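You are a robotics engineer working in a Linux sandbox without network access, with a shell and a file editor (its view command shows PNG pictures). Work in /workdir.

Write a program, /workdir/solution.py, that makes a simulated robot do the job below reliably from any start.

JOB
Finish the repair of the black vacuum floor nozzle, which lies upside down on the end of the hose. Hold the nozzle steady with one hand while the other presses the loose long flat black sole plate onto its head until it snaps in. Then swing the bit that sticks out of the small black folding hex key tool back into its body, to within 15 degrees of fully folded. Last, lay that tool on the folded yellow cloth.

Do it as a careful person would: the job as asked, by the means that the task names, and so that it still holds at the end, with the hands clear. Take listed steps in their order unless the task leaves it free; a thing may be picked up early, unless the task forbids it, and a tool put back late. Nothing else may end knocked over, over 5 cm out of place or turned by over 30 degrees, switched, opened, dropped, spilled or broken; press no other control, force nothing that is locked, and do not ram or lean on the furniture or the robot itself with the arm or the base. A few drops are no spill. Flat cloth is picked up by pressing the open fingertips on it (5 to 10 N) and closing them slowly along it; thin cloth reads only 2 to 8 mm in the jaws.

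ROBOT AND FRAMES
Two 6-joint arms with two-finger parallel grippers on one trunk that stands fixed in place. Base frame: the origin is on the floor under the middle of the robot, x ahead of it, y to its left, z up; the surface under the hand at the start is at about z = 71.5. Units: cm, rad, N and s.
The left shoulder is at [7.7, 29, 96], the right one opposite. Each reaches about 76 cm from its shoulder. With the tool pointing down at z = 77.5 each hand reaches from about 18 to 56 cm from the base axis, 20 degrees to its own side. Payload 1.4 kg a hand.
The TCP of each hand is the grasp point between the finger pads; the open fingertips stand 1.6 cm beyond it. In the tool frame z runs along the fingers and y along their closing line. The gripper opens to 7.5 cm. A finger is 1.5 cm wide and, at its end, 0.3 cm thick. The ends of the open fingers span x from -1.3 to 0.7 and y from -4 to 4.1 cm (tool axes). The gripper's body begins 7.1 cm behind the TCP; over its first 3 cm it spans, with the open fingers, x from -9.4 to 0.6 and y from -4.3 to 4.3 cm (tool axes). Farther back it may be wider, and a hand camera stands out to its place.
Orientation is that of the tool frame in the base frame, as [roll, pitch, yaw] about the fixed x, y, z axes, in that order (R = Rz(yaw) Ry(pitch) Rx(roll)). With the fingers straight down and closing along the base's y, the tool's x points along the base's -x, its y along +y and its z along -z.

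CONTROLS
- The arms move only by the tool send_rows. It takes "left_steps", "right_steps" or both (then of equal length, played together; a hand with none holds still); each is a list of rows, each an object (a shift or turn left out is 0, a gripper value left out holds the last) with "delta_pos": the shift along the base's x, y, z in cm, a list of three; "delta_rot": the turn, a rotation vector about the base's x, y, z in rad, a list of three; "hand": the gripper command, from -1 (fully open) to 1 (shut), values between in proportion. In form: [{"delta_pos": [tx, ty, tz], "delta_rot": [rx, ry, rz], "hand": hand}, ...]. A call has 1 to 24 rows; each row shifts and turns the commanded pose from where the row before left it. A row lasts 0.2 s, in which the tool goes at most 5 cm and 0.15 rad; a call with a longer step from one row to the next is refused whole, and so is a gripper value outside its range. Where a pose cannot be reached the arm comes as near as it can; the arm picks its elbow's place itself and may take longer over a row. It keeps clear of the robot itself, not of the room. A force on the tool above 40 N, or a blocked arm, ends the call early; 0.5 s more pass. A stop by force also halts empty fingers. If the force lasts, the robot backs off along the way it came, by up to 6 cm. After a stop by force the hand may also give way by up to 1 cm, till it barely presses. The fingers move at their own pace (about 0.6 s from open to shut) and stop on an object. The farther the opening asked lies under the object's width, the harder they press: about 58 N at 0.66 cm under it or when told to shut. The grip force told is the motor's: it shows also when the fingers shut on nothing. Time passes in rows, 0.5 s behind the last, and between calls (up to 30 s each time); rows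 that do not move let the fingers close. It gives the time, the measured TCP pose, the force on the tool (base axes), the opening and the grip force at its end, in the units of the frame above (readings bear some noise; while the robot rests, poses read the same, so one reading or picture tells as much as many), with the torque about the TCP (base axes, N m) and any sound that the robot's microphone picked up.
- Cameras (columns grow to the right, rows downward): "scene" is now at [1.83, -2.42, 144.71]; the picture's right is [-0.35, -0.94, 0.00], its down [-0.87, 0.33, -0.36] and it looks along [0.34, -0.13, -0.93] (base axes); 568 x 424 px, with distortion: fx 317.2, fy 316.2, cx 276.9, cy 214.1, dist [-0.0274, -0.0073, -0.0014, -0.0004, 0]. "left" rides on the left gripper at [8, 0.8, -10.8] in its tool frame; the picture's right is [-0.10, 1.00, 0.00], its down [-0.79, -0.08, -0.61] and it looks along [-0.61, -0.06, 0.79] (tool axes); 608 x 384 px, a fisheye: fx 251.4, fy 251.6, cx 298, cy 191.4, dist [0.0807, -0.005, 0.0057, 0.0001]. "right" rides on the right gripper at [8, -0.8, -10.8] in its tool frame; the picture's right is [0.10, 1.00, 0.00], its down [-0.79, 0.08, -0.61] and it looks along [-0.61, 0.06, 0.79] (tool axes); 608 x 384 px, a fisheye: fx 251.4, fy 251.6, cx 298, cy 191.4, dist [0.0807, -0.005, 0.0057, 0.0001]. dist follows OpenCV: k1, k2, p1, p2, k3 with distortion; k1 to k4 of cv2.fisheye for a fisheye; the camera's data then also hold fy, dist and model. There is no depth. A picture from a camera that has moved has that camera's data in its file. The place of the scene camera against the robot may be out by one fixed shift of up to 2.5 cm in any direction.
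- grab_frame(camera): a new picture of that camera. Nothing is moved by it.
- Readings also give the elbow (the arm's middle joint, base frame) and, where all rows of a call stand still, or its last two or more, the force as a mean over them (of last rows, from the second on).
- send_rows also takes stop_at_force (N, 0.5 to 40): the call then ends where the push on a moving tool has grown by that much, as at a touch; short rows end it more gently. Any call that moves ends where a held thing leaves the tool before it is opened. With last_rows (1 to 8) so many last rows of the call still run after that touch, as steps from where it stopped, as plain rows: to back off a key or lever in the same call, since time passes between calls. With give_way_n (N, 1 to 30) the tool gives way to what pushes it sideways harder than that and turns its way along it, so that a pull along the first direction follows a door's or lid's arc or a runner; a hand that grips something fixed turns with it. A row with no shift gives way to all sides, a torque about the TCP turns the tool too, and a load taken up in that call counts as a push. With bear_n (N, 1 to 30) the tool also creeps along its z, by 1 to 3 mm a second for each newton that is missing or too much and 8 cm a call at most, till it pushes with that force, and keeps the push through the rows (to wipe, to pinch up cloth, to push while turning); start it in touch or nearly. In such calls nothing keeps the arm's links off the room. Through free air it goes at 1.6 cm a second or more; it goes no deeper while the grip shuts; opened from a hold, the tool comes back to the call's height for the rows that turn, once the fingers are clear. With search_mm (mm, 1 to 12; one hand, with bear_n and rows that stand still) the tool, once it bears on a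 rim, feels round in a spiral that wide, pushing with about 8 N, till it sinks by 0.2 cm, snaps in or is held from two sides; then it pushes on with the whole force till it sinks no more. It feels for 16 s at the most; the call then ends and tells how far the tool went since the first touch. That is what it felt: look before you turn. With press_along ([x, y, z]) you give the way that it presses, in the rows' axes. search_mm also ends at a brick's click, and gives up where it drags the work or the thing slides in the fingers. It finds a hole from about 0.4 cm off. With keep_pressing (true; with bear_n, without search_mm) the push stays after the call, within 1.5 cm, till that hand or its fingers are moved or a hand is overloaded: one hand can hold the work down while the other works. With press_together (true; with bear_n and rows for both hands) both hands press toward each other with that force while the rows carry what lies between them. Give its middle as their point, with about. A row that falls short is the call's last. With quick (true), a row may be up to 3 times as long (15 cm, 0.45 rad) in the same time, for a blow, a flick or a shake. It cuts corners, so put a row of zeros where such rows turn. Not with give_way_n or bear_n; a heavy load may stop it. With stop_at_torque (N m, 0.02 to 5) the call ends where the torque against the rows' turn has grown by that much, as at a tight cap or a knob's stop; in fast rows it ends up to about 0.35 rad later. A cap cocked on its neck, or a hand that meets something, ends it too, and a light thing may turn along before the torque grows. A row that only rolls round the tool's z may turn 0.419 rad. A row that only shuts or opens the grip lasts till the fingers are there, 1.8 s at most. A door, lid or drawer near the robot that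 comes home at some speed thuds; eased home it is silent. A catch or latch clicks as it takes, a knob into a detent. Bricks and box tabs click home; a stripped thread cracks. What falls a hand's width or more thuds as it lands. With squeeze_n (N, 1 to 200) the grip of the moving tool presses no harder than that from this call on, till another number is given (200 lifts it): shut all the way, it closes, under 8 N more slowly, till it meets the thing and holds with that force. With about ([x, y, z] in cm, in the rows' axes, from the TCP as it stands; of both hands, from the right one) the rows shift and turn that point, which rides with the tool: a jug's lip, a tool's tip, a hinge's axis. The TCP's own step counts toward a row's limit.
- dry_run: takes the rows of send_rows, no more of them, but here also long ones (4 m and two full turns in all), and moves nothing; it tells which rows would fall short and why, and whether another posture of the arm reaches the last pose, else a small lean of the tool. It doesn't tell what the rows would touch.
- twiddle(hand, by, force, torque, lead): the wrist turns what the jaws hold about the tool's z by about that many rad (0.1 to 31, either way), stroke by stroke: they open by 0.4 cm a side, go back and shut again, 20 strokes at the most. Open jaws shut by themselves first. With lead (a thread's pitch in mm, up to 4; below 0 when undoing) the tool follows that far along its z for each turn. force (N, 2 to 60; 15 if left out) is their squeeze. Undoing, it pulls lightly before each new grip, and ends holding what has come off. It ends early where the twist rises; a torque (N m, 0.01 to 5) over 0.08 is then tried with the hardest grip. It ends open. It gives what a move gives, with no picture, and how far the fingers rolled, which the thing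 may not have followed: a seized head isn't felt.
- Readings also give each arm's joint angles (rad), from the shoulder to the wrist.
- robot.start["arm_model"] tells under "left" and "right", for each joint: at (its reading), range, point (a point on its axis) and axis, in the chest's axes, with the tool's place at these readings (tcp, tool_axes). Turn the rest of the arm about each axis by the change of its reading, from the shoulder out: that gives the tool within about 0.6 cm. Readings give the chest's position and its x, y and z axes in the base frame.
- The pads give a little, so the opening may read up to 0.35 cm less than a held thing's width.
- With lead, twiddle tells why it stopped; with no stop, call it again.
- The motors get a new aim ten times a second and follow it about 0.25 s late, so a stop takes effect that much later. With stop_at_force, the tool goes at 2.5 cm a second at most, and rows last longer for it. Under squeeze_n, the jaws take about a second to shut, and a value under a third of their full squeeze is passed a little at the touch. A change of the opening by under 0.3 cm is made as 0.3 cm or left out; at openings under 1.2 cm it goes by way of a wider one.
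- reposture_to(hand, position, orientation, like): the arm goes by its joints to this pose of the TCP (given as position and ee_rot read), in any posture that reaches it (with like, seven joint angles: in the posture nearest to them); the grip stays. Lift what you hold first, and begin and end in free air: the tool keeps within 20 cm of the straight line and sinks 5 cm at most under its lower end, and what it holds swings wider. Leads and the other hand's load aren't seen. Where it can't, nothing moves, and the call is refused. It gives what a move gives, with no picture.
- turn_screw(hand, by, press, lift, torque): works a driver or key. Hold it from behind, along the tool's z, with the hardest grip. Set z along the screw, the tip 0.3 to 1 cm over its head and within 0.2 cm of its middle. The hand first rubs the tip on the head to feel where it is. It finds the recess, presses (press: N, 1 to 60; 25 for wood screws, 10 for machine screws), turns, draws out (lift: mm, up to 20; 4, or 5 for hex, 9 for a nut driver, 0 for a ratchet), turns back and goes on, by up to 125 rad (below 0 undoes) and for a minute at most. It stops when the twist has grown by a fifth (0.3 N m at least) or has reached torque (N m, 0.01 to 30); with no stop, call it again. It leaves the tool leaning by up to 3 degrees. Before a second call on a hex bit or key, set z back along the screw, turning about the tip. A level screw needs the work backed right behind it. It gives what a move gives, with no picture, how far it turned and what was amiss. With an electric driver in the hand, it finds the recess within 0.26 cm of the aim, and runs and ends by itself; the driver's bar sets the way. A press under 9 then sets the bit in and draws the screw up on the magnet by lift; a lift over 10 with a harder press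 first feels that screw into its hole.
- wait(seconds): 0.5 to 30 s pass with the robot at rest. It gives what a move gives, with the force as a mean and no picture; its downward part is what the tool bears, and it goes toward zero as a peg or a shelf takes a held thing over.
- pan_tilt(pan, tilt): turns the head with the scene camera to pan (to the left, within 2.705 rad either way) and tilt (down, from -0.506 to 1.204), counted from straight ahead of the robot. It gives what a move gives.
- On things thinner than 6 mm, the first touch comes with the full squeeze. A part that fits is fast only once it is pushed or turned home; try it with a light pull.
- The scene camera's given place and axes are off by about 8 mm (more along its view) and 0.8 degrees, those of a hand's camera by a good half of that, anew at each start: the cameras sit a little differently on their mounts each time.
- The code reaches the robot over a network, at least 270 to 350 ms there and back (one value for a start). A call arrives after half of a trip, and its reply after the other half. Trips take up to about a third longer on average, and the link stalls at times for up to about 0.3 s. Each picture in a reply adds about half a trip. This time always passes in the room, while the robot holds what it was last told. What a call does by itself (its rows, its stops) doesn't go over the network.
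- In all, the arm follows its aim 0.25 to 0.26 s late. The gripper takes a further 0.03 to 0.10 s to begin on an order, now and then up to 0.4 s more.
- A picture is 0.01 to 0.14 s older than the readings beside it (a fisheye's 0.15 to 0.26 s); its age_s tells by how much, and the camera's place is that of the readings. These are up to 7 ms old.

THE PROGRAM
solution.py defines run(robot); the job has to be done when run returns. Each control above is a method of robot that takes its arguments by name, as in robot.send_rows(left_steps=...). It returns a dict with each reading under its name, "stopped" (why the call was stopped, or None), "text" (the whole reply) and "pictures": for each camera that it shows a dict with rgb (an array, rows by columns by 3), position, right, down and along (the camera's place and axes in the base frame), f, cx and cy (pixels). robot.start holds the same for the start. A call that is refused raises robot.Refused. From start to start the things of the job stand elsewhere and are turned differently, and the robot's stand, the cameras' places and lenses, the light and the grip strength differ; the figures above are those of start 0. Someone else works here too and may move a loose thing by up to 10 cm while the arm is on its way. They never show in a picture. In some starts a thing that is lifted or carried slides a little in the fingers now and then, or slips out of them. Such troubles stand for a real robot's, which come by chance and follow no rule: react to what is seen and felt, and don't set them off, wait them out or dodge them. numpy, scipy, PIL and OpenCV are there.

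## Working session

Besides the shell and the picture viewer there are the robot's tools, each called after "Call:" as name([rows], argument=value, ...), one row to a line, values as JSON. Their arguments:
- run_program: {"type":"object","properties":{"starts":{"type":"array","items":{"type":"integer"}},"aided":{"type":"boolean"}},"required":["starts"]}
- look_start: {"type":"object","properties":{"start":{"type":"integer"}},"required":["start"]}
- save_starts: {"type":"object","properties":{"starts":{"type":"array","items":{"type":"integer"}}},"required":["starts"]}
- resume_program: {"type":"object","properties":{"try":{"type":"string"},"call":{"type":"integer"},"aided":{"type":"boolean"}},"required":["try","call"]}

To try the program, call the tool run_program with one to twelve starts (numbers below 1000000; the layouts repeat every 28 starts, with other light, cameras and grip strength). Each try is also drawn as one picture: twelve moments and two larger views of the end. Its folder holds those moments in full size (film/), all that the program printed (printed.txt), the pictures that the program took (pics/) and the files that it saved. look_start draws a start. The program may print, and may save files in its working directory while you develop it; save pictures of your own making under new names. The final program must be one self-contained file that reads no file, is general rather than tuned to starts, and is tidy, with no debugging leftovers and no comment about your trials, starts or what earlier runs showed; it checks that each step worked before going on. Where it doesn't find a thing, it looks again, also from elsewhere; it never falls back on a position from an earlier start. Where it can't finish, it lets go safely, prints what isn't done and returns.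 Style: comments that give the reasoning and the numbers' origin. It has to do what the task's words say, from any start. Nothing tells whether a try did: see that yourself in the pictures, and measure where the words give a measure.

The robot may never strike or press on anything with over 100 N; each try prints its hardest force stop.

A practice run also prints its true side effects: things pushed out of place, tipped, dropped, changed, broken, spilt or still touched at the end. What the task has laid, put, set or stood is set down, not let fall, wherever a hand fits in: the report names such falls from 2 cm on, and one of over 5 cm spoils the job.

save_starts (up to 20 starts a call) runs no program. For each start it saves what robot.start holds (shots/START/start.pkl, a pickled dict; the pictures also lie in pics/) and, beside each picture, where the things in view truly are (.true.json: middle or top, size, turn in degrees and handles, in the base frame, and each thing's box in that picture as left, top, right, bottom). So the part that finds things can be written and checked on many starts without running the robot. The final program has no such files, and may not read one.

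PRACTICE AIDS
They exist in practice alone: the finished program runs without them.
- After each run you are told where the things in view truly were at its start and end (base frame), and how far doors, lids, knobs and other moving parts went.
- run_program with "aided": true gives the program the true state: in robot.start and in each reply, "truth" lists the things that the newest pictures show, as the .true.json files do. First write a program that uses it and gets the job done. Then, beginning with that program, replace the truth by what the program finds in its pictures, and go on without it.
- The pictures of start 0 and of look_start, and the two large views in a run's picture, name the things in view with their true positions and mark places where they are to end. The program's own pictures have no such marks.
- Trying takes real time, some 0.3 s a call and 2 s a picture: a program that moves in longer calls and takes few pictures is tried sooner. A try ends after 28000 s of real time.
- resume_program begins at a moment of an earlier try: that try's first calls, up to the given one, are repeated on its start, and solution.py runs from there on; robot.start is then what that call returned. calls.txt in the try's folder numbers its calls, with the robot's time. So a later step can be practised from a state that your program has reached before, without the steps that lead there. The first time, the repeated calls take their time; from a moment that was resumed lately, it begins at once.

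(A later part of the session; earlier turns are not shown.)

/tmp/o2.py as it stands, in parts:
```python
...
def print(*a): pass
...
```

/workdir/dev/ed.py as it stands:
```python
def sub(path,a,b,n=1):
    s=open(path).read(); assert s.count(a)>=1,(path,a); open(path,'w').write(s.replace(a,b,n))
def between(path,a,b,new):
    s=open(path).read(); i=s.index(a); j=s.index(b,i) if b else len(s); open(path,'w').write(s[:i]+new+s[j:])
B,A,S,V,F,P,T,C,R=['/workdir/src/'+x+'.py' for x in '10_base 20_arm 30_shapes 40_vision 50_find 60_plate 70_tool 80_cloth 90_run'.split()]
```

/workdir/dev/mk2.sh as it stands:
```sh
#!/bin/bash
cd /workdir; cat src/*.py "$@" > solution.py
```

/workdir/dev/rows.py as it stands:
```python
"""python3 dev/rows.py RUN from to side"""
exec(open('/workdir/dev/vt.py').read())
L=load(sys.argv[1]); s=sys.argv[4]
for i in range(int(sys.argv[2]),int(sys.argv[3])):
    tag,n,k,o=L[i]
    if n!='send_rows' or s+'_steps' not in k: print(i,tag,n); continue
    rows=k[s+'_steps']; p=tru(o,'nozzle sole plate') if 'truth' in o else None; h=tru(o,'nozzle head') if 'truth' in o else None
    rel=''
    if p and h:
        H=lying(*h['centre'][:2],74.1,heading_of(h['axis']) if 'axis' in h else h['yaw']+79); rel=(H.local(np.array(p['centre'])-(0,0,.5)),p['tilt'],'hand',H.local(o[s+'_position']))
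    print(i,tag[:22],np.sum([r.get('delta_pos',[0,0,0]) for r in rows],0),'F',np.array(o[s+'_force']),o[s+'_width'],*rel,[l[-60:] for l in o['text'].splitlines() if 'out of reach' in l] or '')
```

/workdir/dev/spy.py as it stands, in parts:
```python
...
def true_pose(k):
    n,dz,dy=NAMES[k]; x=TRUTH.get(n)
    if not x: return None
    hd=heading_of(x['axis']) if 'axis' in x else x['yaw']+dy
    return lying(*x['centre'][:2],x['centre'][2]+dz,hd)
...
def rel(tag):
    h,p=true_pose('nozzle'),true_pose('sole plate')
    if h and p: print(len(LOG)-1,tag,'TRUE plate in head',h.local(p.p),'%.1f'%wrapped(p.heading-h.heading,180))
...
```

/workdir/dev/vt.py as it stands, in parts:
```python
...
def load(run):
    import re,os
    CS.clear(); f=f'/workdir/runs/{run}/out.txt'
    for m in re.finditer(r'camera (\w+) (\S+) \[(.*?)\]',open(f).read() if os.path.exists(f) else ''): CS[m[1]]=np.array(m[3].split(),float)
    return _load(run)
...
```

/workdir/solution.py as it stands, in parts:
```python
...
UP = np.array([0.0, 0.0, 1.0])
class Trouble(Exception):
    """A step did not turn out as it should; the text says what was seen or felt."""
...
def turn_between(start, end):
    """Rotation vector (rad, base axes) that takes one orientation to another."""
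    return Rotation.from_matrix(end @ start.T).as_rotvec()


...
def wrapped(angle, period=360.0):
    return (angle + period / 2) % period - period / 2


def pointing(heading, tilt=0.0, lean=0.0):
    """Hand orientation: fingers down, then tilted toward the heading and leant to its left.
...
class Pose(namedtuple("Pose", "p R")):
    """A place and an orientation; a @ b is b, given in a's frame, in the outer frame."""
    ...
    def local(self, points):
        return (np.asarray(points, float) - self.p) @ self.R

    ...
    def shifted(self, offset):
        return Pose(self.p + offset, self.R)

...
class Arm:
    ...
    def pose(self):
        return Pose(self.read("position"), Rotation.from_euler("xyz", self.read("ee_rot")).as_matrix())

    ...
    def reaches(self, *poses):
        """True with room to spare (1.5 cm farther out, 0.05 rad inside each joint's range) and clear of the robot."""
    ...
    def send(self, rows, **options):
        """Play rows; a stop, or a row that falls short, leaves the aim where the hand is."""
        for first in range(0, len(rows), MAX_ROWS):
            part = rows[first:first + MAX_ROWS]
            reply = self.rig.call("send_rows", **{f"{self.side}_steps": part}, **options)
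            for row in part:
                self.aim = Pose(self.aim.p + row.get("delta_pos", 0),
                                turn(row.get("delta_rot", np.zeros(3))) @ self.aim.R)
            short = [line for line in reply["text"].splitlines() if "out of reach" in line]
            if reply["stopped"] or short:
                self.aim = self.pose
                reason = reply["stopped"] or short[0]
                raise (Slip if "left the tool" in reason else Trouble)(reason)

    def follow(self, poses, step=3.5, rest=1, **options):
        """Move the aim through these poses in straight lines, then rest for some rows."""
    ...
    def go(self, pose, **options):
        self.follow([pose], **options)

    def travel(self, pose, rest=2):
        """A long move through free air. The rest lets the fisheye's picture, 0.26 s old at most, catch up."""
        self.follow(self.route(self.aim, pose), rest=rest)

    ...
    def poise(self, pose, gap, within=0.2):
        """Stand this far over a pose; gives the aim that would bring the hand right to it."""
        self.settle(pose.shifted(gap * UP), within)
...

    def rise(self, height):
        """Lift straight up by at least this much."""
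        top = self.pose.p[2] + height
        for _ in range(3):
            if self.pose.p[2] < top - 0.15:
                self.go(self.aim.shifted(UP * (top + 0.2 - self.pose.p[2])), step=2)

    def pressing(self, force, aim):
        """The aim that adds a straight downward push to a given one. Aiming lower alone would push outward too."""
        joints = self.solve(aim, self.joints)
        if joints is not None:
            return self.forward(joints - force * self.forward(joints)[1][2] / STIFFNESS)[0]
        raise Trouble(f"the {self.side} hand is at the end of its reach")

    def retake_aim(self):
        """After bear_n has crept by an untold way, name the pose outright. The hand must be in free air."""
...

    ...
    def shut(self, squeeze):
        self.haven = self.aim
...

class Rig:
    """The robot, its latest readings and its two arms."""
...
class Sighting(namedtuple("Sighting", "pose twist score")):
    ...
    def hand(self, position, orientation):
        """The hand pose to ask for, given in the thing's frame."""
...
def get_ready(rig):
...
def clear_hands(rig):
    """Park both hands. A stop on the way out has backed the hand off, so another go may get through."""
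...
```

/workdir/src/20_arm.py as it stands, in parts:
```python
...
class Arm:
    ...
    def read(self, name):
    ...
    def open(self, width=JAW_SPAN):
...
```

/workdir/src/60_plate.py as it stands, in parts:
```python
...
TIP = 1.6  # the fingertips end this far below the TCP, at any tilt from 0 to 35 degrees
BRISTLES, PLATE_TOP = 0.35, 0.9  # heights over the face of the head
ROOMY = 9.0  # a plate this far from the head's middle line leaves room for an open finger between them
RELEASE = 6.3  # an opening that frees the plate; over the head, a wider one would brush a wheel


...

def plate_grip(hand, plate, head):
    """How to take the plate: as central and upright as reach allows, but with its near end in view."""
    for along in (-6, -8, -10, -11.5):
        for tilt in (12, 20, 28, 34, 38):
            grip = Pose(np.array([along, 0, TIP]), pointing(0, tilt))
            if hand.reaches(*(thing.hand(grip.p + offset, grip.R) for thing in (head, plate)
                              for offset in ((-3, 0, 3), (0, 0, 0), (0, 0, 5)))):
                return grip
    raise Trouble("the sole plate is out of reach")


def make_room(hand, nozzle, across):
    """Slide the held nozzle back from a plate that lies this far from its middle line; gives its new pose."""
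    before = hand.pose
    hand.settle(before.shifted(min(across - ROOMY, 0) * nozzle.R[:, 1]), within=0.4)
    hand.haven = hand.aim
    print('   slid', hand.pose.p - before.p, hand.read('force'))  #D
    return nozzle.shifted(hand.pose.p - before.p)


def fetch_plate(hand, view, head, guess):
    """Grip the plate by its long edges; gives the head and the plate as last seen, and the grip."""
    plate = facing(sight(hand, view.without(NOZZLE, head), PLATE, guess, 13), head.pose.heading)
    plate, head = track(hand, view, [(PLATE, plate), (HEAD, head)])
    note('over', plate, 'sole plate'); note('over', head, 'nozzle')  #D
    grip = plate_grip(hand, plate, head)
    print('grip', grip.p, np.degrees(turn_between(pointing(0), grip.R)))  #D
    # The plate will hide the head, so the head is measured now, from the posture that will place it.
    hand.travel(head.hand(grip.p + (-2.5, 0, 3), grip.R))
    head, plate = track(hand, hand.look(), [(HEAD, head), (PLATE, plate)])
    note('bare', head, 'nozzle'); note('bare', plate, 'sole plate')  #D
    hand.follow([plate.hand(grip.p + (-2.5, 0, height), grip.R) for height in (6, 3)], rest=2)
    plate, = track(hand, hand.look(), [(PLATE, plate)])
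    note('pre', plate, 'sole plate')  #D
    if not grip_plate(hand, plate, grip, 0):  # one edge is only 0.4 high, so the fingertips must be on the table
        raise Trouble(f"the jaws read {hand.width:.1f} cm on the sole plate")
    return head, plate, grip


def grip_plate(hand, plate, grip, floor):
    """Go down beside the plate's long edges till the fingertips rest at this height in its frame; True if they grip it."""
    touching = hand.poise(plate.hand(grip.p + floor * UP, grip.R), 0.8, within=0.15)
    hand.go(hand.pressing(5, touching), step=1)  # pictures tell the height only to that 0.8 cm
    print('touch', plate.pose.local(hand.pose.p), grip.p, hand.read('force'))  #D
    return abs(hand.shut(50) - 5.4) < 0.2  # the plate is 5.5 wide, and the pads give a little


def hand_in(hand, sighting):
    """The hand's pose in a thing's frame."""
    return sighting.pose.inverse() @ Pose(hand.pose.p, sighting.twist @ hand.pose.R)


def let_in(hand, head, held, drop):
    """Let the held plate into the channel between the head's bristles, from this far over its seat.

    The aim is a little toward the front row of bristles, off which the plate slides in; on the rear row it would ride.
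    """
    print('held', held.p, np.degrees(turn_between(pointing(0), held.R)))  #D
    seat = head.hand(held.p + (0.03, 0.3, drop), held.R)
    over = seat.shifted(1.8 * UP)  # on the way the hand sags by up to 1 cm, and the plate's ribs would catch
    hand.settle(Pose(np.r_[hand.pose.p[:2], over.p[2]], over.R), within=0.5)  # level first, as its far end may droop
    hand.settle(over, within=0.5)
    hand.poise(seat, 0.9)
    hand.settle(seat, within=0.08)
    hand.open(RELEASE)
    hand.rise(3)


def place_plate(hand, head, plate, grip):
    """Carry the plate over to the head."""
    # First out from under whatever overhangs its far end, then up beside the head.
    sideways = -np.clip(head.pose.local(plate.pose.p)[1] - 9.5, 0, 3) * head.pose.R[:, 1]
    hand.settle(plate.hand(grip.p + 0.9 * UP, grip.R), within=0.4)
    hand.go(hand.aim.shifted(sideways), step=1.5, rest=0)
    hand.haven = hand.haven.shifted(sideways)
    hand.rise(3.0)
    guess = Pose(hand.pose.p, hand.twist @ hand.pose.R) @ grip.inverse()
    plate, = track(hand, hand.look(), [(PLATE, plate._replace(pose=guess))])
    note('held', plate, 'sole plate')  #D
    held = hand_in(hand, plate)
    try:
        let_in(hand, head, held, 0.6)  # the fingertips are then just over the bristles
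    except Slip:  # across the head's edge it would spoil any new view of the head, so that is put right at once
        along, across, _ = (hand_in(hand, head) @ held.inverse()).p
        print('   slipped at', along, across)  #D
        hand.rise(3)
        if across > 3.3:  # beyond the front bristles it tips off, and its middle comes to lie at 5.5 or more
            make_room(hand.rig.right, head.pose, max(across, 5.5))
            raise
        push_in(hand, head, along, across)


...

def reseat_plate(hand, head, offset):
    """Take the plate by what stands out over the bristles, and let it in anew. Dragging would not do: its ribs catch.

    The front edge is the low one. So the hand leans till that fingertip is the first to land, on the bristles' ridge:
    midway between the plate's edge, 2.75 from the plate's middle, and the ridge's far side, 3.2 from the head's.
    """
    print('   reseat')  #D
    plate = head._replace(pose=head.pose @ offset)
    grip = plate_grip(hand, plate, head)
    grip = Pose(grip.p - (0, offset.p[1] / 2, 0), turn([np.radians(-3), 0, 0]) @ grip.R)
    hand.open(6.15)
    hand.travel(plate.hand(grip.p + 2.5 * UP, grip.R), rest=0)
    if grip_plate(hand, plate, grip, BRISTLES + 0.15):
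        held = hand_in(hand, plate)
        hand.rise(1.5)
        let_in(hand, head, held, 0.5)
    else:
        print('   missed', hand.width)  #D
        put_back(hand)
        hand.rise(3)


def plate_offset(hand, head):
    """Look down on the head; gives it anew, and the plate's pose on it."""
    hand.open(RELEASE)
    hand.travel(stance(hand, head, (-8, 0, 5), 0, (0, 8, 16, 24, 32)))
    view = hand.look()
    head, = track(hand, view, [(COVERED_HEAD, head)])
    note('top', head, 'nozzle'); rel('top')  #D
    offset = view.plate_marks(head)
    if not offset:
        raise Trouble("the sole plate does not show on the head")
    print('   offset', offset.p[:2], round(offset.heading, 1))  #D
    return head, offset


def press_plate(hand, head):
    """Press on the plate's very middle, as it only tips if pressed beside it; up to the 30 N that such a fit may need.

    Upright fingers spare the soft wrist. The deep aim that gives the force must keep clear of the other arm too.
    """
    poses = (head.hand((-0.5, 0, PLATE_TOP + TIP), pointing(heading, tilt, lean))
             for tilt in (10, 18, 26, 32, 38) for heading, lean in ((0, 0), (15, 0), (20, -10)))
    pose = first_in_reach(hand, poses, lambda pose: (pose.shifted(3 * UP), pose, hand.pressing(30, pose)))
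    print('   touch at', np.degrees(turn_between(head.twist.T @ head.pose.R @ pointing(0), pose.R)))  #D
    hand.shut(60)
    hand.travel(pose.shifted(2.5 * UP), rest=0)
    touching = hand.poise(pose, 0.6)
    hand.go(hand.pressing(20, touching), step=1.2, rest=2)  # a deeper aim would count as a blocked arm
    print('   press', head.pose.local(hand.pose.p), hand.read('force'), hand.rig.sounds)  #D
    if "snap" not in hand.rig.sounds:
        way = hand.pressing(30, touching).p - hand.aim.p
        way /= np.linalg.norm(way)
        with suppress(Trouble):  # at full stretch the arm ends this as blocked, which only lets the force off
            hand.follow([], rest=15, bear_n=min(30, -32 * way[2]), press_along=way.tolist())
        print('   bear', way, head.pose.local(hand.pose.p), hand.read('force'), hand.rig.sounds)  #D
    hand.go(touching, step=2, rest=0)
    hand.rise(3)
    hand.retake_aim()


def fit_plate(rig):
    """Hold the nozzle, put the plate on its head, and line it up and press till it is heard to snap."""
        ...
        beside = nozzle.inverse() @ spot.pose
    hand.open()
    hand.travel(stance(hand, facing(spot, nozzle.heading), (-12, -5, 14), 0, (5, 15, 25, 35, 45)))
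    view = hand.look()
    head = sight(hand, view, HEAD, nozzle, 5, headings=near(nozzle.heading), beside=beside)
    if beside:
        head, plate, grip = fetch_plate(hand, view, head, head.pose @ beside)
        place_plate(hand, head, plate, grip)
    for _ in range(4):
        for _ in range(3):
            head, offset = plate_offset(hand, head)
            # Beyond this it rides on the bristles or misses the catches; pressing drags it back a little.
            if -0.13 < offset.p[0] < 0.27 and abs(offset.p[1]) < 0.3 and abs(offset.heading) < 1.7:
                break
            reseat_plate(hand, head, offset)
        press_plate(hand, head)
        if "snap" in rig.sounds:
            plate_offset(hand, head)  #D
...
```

```bash
cd /workdir && python3 dev/rows.py 060_start5007 136 160 left | cut -c1-200; cat > dev/leads.py <<'EOF'
"""free-air leads (aim - pose) at the ends of poises"""
exec(open('/workdir/dev/vt.py').read())
for d in sorted(glob.glob('/workdir/runs/060*')):
    run=d.split('/')[-1]; L=load(run); aim={}
    for s in('left','right'): aim[s]=np.array(L[0][3][s+'_position'],float)
    out=[]
    for i,(tag,n,k,o) in enumerate(L):
        if n=='reposture_to': aim[k['hand']]=np.array(k['position'])
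        if n!='send_rows': continue
        for s in aim:
            if s+'_steps' in k:
                aim[s]=aim[s]+np.sum([r.get('delta_pos',[0,0,0]) for r in k[s+'_steps']],0)
                if o['stopped'] or 'out of reach' in o['text']: aim[s]=np.array(o[s+'_position'],float)
                if (tag.startswith('settle<poise') or tag.startswith('settle<let_in')) and L[i+1][0]!=tag: print(run,i,tag,L[i+1][0],s,aim[s]-o[s+'_position'])
EOF
python3 dev/leads.py | awk '{print}' | cut -c1-130 | head -90
```

```text
136 settle<poise [-0.04 -0.04 -1.81] F [-6.7  4.9  1.8] 6.3 [-0.3   0.09 -0.2 ] 0 hand [-5.21 -0.69  3.4 ] 
137 grip_plate<reseat_plat [-1.07  0.6  -2.66] F [-7.4  5.1  6.6] 6.26 [-0.3   0.09 -0.2 ] 0 hand [-5.36 -0.78  2.73] 
138 shut<grip_plate [0 0 0] F [0.  0.1 6.1] 5.36 [-0.28 -0.05 -0.2 ] 0 hand [-5.4  -0.68  2.42] 
139 rise<reseat_plate [0.  0.  1.7] F [ 0.1 -0.8  0.3] 5.36 [-0.28 -0.05 -0.2 ] 0 hand [-5.48 -0.58  2.55] 
140 rise<reseat_plate [0.   0.   1.57] F [ 2.1 -0.2 -1.8] 5.36 [-0.78 -0.07  0.1 ] 1 hand [-5.85 -0.76  3.03] 
141 rise<reseat_plate [0.   0.   1.09] F [-2.5  1.9 -2.5] 5.36 [-1.28 -0.09  0.5 ] 3 hand [-6.35 -0.79  3.51] 
142 settle<let_in [0.   0.   1.21] F [ 6.7 -4.1 -0.7] 5.36 [-1.54 -0.64  2.2 ] 2 hand [-6.65 -1.21  5.07] 
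143 settle<let_in [ 0.52 -0.01 -0.35] F [ 5.9 -4.  -1.9] 5.36 [-1.2 -0.5  2. ] 1 hand [-6.35 -0.97  4.74] 
144 settle<let_in [ 1.15 -0.65 -0.02] F [-6.9  4.3  1.3] 5.36 [0.37 0.35 3.5 ] 2 hand [-4.77 -0.33  6.01] 
145 settle<let_in [-0.28  0.28 -1.29] F [-7.6  3.4 -0.5] 5.36 [-0.39  0.15  1.4 ] 1 hand [-5.45 -0.44  4.2 ] 
146 settle<let_in [ 0.2  -0.21  0.52] F [ 1.2 -0.5 -0.9] 5.36 [-0.13  0.34  1.5 ] 1 hand [-5.24 -0.24  4.33] 
147 settle<poise [-0.08 -0.16 -0.51] F [ 4.2 -3.6 -0.8] 5.36 [-0.13  0.34  0.8 ] 1 hand [-5.19 -0.33  3.64] 
148 settle<let_in [-0.04 -0.06 -0.72] F [ 7.6 -4.   0.1] 5.36 [0.15 0.39 0.5 ] 0 hand [-4.91 -0.24  3.27] 
149 settle<let_in [-0.27  0.12 -0.35] F [ 7.1 -3.6  1.3] 5.36 [0.15 0.39 0.5 ] 0 hand [-4.96 -0.28  3.26] 
150 settle<let_in [-0.21  0.1  -0.34] F [ 3.  -1.4  1.2] 5.36 [0.01 0.36 0.5 ] 0 hand [-4.96 -0.36  3.24] 
151 settle<let_in [-0.14  0.14 -0.32] F [-0.1  0.4  2. ] 5.36 [0.09 0.3  0.5 ] 0 hand [-4.98 -0.37  3.2 ] 
152 settle<let_in [-0.12  0.13 -0.28] F [-4.1  2.   2.4] 5.36 [0.09 0.3  0.5 ] 0 hand [-5.06 -0.32  3.16] 
153 settle<let_in [-0.12  0.04 -0.24] F [-0.1  1.8  2.2] 5.36 [0.09 0.3  0.5 ] 0 hand [-5.04 -0.4   3.16] 
154 settle<let_in [-0.07  0.1  -0.24] F [-8.7  5.4  2.6] 5.36 [0.09 0.3  0.5 ] 0 hand [-5.07 -0.39  3.13] 
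155 open<let_in [0 0 0] F [ 0.1 -0.1 -0.2] 6.34 [0.06 0.44 0.2 ] 7 hand [-4.99 -0.33  3.25] 
156 rise<let_in [0.  0.  3.2] F [-0.9  0.9 -2.1] 6.34 [ 1.    0.04 -0.2 ] 0 hand [-6.13 -1.02  3.97] 
157 rise<let_in [0.   0.   2.48] F [-1.4  0.6 -2.2] 6.34 [ 1.    0.04 -0.2 ] 0 hand [-6.19 -0.92  6.37] 
158 open<plate_offset [0 0 0] F [-0.5  0.3 -1.8] 6.34 [ 1.    0.04 -0.2 ] 0 hand [-6.19 -0.91  6.38] 
159 may_follow<reaches dry_run
060_start10 49 settle<poise grip_plate<fetch_plate left [-0.16  0.08  0.19]
060_start10 62 settle<let_in settle<poise left [ 0.32 -0.35  0.82]
060_start10 68 settle<poise settle<let_in left [ 0.1  -0.39  0.06]
060_start10 72 settle<let_in open<let_in left [ 0.1  -0.37 -0.15]
060_start10 89 settle<poise press_plate<fit_plate left [-0.93  0.02 -2.03]
060_start10 110 settle<poise grip_plate<reseat_plate left [ 0.03  0.08 -0.26]
060_start10 201 settle<poise grip_plate<reseat_plate left [0.29 0.03 0.21]
060_start10 395 settle<poise grip_plate<reseat_plate left [0.19 0.02 0.39]
060_start10 404 settle<let_in settle<poise left [ 0.18 -0.03 -0.16]
060_start10 408 settle<poise settle<let_in left [ 0.26 -0.07 -0.07]
060_start10 415 settle<let_in open<let_in left [-0.67  0.22 -1.02]
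060_start10 432 settle<poise rise<park left [-1.96  0.76 -1.88]
060_start4010 44 settle<poise grip_plate<fetch_plate left [-0.14 -0.2  -0.32]
060_start4010 63 settle<let_in settle<poise left [ 0.45 -0.22  1.08]
060_start4010 69 settle<poise settle<let_in left [ 0.14 -0.13 -0.03]
060_start4010 75 settle<let_in open<let_in left [ 0.3  -0.21  0.16]
060_start4010 89 settle<poise press_plate<fit_plate left [ 0.06 -0.17  0.46]
060_start4010 126 settle<poise grasp_tool<fold_bit right [-0.38  0.15 -0.83]
060_start4010 137 settle<poise set_down<fold_bit right [ 0.01  0.06 -0.02]
060_start4010 162 settle<poise grasp_tool<fold_bit right [-0.31 -0.1  -0.62]
060_start4010 197 settle<poise grasp_tool<fold_bit right [-0.38 -0.06 -0.78]
060_start4010 230 settle<poise touch_bridge<fold_bit right [0.47 0.09 0.53]
060_start4010 257 settle<poise grasp_tool<lay_tool right [-0.03  0.13  0.01]
060_start4010 288 settle<poise grasp_tool<lay_tool right [-0.27 -0.02 -0.38]
060_start4010 300 settle<poise set_down<lay_tool right [ 0.14 -0.03 -0.11]
060_start5001 45 settle<poise grip_plate<fetch_plate left [-0.23 -0.26 -0.39]
060_start5001 61 settle<let_in settle<poise left [ 0.53 -0.33  0.84]
060_start5001 64 settle<poise settle<let_in left [ 0.26 -0.25 -0.31]
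060_start5001 66 settle<let_in open<let_in left [ 0.35 -0.3  -0.28]
060_start5001 80 settle<poise grip_plate<reseat_plate left [-0.39  0.15 -0.34]
060_start5001 101 settle<poise grip_plate<reseat_plate left [0.06 0.07 0.27]
060_start5001 108 settle<let_in rise<park left [0. 0. 0.]
060_start5001 162 settle<poise grip_plate<reseat_plate left [-1.12  0.25 -2.05]
060_start5001 181 settle<poise press_plate<fit_plate left [-0.24 -0.15 -0.87]
060_start5001 223 settle<poise grasp_tool<fold_bit right [-0.01 -0.16 -0.22]
060_start5001 258 settle<poise grasp_tool<fold_bit right [-0.21 -0.23 -0.68]
060_start5001 292 settle<poise grasp_tool<fold_bit right [-0.21 -0.17 -0.6 ]
060_start5001 307 settle<poise open<set_down right [-1.61  0.28 -1.9 ]
060_start5001 328 settle<poise grasp_tool<fold_bit right [-0.37 -0.02 -0.59]
060_start5001 360 settle<poise touch_bridge<fold_bit right [0.22 0.12 0.28]
060_start5001 382 settle<poise grasp_tool<lay_tool right [-0.19 -0.03 -0.52]
060_start5001 394 settle<poise set_down<lay_tool right [ 0.82 -0.16  0.22]
060_start5004 45 settle<poise grip_plate<fetch_plate left [-0.3  -0.16 -0.64]
060_start5004 60 settle<let_in settle<poise left [ 0.34 -0.23  0.44]
060_start5004 63 settle<poise settle<let_in left [ 0.13 -0.23 -0.32]
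060_start5004 70 settle<let_in open<let_in left [ 0.19 -0.21  0.1 ]
060_start5004 83 settle<poise press_plate<fit_plate left [-0.04 -0.13 -0.2 ]
060_start5004 117 settle<poise touch_bridge<draw_nearer right [-0.28 -0.15 -0.6 ]
060_start5004 139 settle<poise grasp_tool<fold_bit right [ 0.09 -0.06  0.19]
060_start5004 168 settle<poise touch_bridge<fold_bit right [ 0.03  0.27 -0.22]
060_start5004 194 settle<poise grasp_tool<lay_tool right [-0.46 -0.15 -0.54]
060_start5004 206 settle<poise set_down<lay_tool right [0.19 0.07 0.02]
060_start5007 49 settle<poise grip_plate<fetch_plate left [-0.3   0.07  0.32]
060_start5007 100 settle<poise grip_plate<fetch_plate left [-0.04 -0.13 -0.16]
060_start5007 114 settle<let_in settle<poise left [ 0.1  -0.37  0.71]
060_start5007 118 settle<poise settle<let_in left [-0.02 -0.24 -0.39]
060_start5007 125 settle<let_in open<let_in left [ 0.4  -0.34  0.53]
060_start5007 136 settle<poise grip_plate<reseat_plate left [-0.02 -0.01 -0.58]
060_start5007 146 settle<let_in settle<poise left [ 0.14 -0.29  0.26]
060_start5007 147 settle<poise settle<let_in left [ 0.09 -0.36  0.44]
060_start5007 154 settle<let_in open<let_in left [-0.93  0.32 -1.54]
060_start5007 171 settle<poise grip_plate<reseat_plate left [ 0.09 -0.27  0.44]
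060_start5007 191 settle<poise grip_plate<reseat_plate left [ 0.01 -0.31  0.52]
060_start5007 204 settle<poise press_plate<fit_plate left [-0.12  0.24 -0.87]
060_start5007 225 settle<poise press_plate<fit_plate left [-0.11  0.02 -0.14]
060_start5007 240 settle<poise grip_plate<reseat_plate left [ 0.05  0.18 -0.64]
060_start5007 250 settle<let_in settle<poise left [0.16 0.2  0.09]
060_start5007 254 settle<poise settle<let_in left [0.03 0.   0.1 ]
060_start5007 261 settle<let_in open<let_in left [-0.53  0.22 -1.83]
060_start5007 274 settle<poise grip_plate<reseat_plate left [-0.28  0.02 -0.58]
060_start5007 282 settle<let_in settle<poise left [ 0.17 -0.29 -0.17]
060_start5007 283 settle<poise settle<let_in left [ 0.07 -0.25 -0.18]
060_start5007 290 settle<let_in open<let_in left [-0.34  0.05  0.59]
060_start5007 306 settle<poise grip_plate<reseat_plate left [-0.12  0.09 -0.01]
060_start5007 363 settle<poise grip_plate<reseat_plate left [ 0.01  0.13 -0.34]
060_start5007 416 settle<poise grip_plate<reseat_plate left [ 0.26 -0.15  0.63]
060_start5007 433 settle<poise grip_plate<reseat_plate left [-0.09 -0.06 -0.41]
060_start5007 441 settle<let_in settle<poise left [-0.1  -0.31 -0.25]
060_start5007 442 settle<poise settle<let_in left [-0.02 -0.34 -0.28]
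060_start5007 449 settle<let_in open<let_in left [-1.35  0.6  -1.7 ]
060_start5007 462 settle<poise grip_plate<reseat_plate left [ 0.04  0.13 -0.4 ]
060_start5007 468 settle<let_in rise<park left [0. 0. 0.]
060_start5007 523 settle<poise grip_plate<reseat_plate left [-0.03  0.12 -0.38]
060_start5007 538 settle<poise grip_plate<reseat_plate left [-0.36  0.09 -0.78]
060_start5007 555 settle<poise grip_plate<reseat_plate left [0.01 0.02 0.02]
060_start5007 571 settle<poise press_plate<fit_plate left [ 0.31 -0.24  1.28]
060_start5007 585 settle<poise grip_plate<reseat_plate left [ 0.2  -0.06  0.43]
060_start5007 600 settle<poise grip_plate<reseat_plate left [ 0.11 -0.07  0.27]
060_start5007 614 settle<poise grip_plate<reseat_plate left [0.18 0.13 0.49]
060_start5007 627 settle<poise press_plate<fit_plate left [-0.2  -0.23 -0.44]
```

```bash
cd /workdir && cp -r src /tmp/src_060 && cat > /tmp/e1.py <<'EOF'
exec(open('/workdir/dev/ed.py').read())
between(A,'    def rise(self','    def pressing(', '''    def rise(self, height):
        """Lift straight up by at least this much. Any push is taken off first, or it would drag the hand sideways."""
        top = self.pose.p[2] + height
        way = [self.pose]
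        for _ in range(3):
            if self.pose.p[2] < top - 0.15:
                way = way + [(way or [self.aim])[0].shifted(UP * (top + 0.2 - self.pose.p[2]))]
                self.follow(way, step=2)
                way = []

''')
between(A,'    def rise(self','    def pressing(', '''    def rise(self, height):
        """Lift straight up by at least this much. Any push is taken off first, or it would drag the hand sideways."""
        top = self.pose.p[2] + height
        if height > 0.15:
            self.follow([self.pose, self.pose.shifted((height + 0.2) * UP)], step=2)
        for _ in range(2):
            if self.pose.p[2] < top - 0.15:
                self.go(self.aim.shifted(UP * (top + 0.2 - self.pose.p[2])), step=2)

''')
sub(A,'''            short = [line for line in reply["text"].splitlines() if "out of reach" in line]
''','''            # Rows that stand still are not cut short, though a hand that bears on something may be told of as such.
            moving = any("delta_rot" in row for row in part)
            short = [line for line in reply["text"].splitlines() if moving and "out of reach" in line]
''')
between(P,'def grip_plate','def hand_in','''def grip_plate(hand, plate, grip):
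    """Go down till the fingertips bear on what is under them, and shut the jaws; gives their opening."""
    touching = hand.poise(plate.hand(*grip), 0.8, within=0.15)
    hand.go(hand.pressing(5, touching), step=1)  # pictures tell the height only to that 0.8 cm
    print('touch', plate.pose.local(hand.pose.p), grip.p, hand.read('force'))  #D
    return hand.shut(50)


''')
sub(P,'''    if not grip_plate(hand, plate, grip, 0):  # one edge is only 0.4 high, so the fingertips must be on the table
''','''    if abs(grip_plate(hand, plate, grip) - 5.4) > 0.2:  # it is 5.5 wide, and the pads give a little
''')
sub(P,'''    """Grip the plate by its long edges; gives the head and the plate as last seen, and the grip."""''',
'''    """Grip the plate by its long edges; gives the head and the plate as last seen, and the grip.

    One edge is only 0.4 high, so the fingertips must be on the table.
    """''')
between(P,'def let_in','    print(','''def let_in(hand, head, held, start):
    """Let the held plate into the channel between the head's bristles, from this place in the head's frame."""
''')
sub(P,'held.p + (0.03, 0.3, drop)','held.p + start')
sub(P,'''    hand.open(RELEASE)
    hand.rise(3)''','''    hand.open(hand.width + 0.85)  # a wider opening would brush a wheel
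    hand.rise(3)''')
sub(P,'''    try:
        let_in(hand, head, held, 0.6)  # the fingertips are then just over the bristles
''','''    try:
        # The fingertips stay just over the bristles. Off the front row the plate slides in; on the rear row it would ride.
        let_in(hand, head, held, (0.1, 0.3, 0.6))
''')
between(P,'def reseat_plate','def plate_offset','''def reseat_plate(hand, head, offset, start=(0.13, 0.0, 0.35)):
    """Take the plate by the raised band along its top, and let it in anew. Dragging would not do: its ribs catch."""
    print('   reseat')  #D
    plate = head._replace(pose=head.pose @ offset)
    grips = (Pose(np.array([along, BAND_MIDDLE, TIP + 0.5]), pointing(0, tilt))
             for along in (-4, -6, -7.5) for tilt in (12, 20, 28, 34, 38))  # beyond 8 there is no groove for the front finger
    grip = next((grip for grip in grips if can_reach(hand, grip, plate)), None)
    if grip is None:
        raise Trouble("the sole plate's band is out of reach")
    print('   band', grip.p, np.degrees(turn_between(pointing(0), grip.R)))  #D
    hand.open(3.3)
    hand.travel(plate.hand(grip.p + 2.5 * UP, grip.R), rest=0)
    with suppress(Slip):  # it has then dropped back onto the head
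        if 1.6 < grip_plate(hand, plate, grip) < 2.9:  # the band is 1.9 wide; 3.4 would be a ridge of the head
            print('   width', hand.width); rel('gripped')  #D
            held = hand_in(hand, plate)
            hand.rise(1.5)
            let_in(hand, head, held, start)
            return
    print('   missed', hand.width)  #D
    hand.open(max(hand.width + 0.5, 3.3))
    hand.rise(3)


''')
between(P,'def plate_grip','def make_room','''def plate_grip(hand, alongs, across, height, *places):
    """How to take the plate at these places: the first way in reach, which is as central and upright as can be."""
    for along in alongs:
        for tilt in (12, 20, 28, 34, 38):
            grip = Pose(np.array([along, across, TIP + height]), pointing(0, tilt))
            if hand.reaches(*(place.hand(grip.p + offset, grip.R) for place in places
                              for offset in ((-3, 0, 3), (0, 0, 0), (0, 0, 5)))):
                return grip
    raise Trouble("the sole plate is out of reach")


''')
sub(P,'''    grip = plate_grip(hand, plate, head)
    print('grip',''','''    grip = plate_grip(hand, (-6, -8, -10, -11.5), 0, 0, head, plate)  # from -6 on, its near end is in view
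    print('grip',''')
between(P,'    grips = (Pose(np.array([along, BAND','    print(','''    grip = plate_grip(hand, (-4, -6, -7.5), BAND_MIDDLE, 0.5, plate)  # beyond 8 there is no groove for the front finger
''')
sub(P,'''BRISTLES, PLATE_TOP = 0.35, 0.9  # heights over the face of the head
''','''BRISTLES, PLATE_TOP = 0.35, 0.9  # heights over the face of the head
BAND_MIDDLE = -0.6  # across the plate: a raised band runs along its top, between a step and a groove
''')
sub(P,'''RELEASE = 6.3  # an opening that frees the plate; over the head, a wider one would brush a wheel
''','')
sub(P,'''    hand.open(RELEASE)
    hand.travel(stance''','''    hand.open(6.3)  # wide enough to see between the fingers
    hand.travel(stance''')
sub(P,'''    hand.go(touching, step=2, rest=0)
    hand.rise(3)
    hand.retake_aim()''','''    hand.go(touching, step=2)
    for _ in range(4):  # bear_n has moved the aim by an untold way; what is left of the push shows it
        if hand.read("force")[2] > 3:
            hand.aim = hand.aim.shifted(1.5 * way)
            hand.go(touching)
    hand.rise(3)
    hand.retake_aim()''')
sub(P,'''    if "snap" not in hand.rig.sounds:
        way = hand.pressing(30, touching).p - hand.aim.p
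        way /= np.linalg.norm(way)
''','''    way = hand.pressing(30, touching).p - hand.aim.p
    way /= np.linalg.norm(way)
    if "snap" not in hand.rig.sounds:
''')
between(P,'    for _ in range(4):\n        for _ in range(3):',None,'''    pressed = False
    for _ in range(14):
        head, offset = plate_offset(hand, head)
        # Beyond this it rides on the bristles or misses the catches.
        lined_up = -0.18 < offset.p[0] < 0.32 and abs(offset.p[1]) < 0.27 and abs(offset.heading) < 1.7
        pressed = lined_up and not pressed  # pressing twice in one place is no use
        if pressed:
            press_plate(hand, head)
        else:
            reseat_plate(hand, head, offset)
        if "snap" in rig.sounds:
            plate_offset(hand, head)  #D
            rig.right.open()
            return
    raise Trouble("the sole plate does not snap in")

''')
EOF
python3 /tmp/e1.py && cat > dev/r8.py <<'EOF'

class Stop(Exception): pass
def press_plate(hand, head): raise Stop(head)
def dev_run(robot):
    rig=Rig(robot); clear_hands(rig); get_ready(rig); clear_hands(rig); hand=rig.left
    for _ in range(3):
        try: fit_plate(rig)
        except Stop as s: head=s.args[0]; break
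        except Trouble as t: print('TROUBLE',t); clear_hands(rig)
    rng=np.random.default_rng(int(abs(rig.reading['left_position'][0])*100))
    def true():
        h,p=true_pose('nozzle'),true_pose('sole plate'); return np.r_[h.local(p.p),wrapped(p.heading-h.heading,180),TRUTH['nozzle sole plate']['tilt']]
    head,offset=plate_offset(hand,head)
    for k in range(10):
        try:
            start=(0.13,0,0.35) if k%2 else (rng.choice([-0.7,-0.4,0.1,0.6]),rng.choice([-0.45,0,0.45]),0.45)
            before,meas=true(),offset
            reseat_plate(hand,head,offset,start)
            head,offset=plate_offset(hand,head)
            print('RES','fix' if k%2 else 'bad',before,'meas',meas.p[:2],round(meas.heading,1),'aim',start[:2],'->',true(),'meas',offset.p[:2])
        except Trouble as t:
            print('RES TROUBLE',t); hand.open(); hand.rise(3); hand.retake_aim(); head,offset=plate_offset(hand,head)
EOF
dev/mk2.sh dev/spy.py dev/r8.py && python3 -c "import ast;ast.parse(open('solution.py').read())" && sed -n '/^def reseat_plate/,/^def plate_offset/p' src/60_plate.py
```

```text
def reseat_plate(hand, head, offset, start=(0.13, 0.0, 0.35)):
    """Take the plate by the raised band along its top, and let it in anew. Dragging would not do: its ribs catch."""
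    print('   reseat')  #D
    plate = head._replace(pose=head.pose @ offset)
    grip = plate_grip(hand, (-4, -6, -7.5), BAND_MIDDLE, 0.5, plate)  # beyond 8 there is no groove for the front finger
    print('   band', grip.p, np.degrees(turn_between(pointing(0), grip.R)))  #D
    hand.open(3.3)
    hand.travel(plate.hand(grip.p + 2.5 * UP, grip.R), rest=0)
    with suppress(Slip):  # it has then dropped back onto the head
        if 1.6 < grip_plate(hand, plate, grip) < 2.9:  # the band is 1.9 wide; 3.4 would be a ridge of the head
            print('   width', hand.width); rel('gripped')  #D
            held = hand_in(hand, plate)
            hand.rise(1.5)
            let_in(hand, head, held, start)
            return
    print('   missed', hand.width)  #D
    hand.open(max(hand.width + 0.5, 3.3))
    hand.rise(3)


def plate_offset(hand, head):
```

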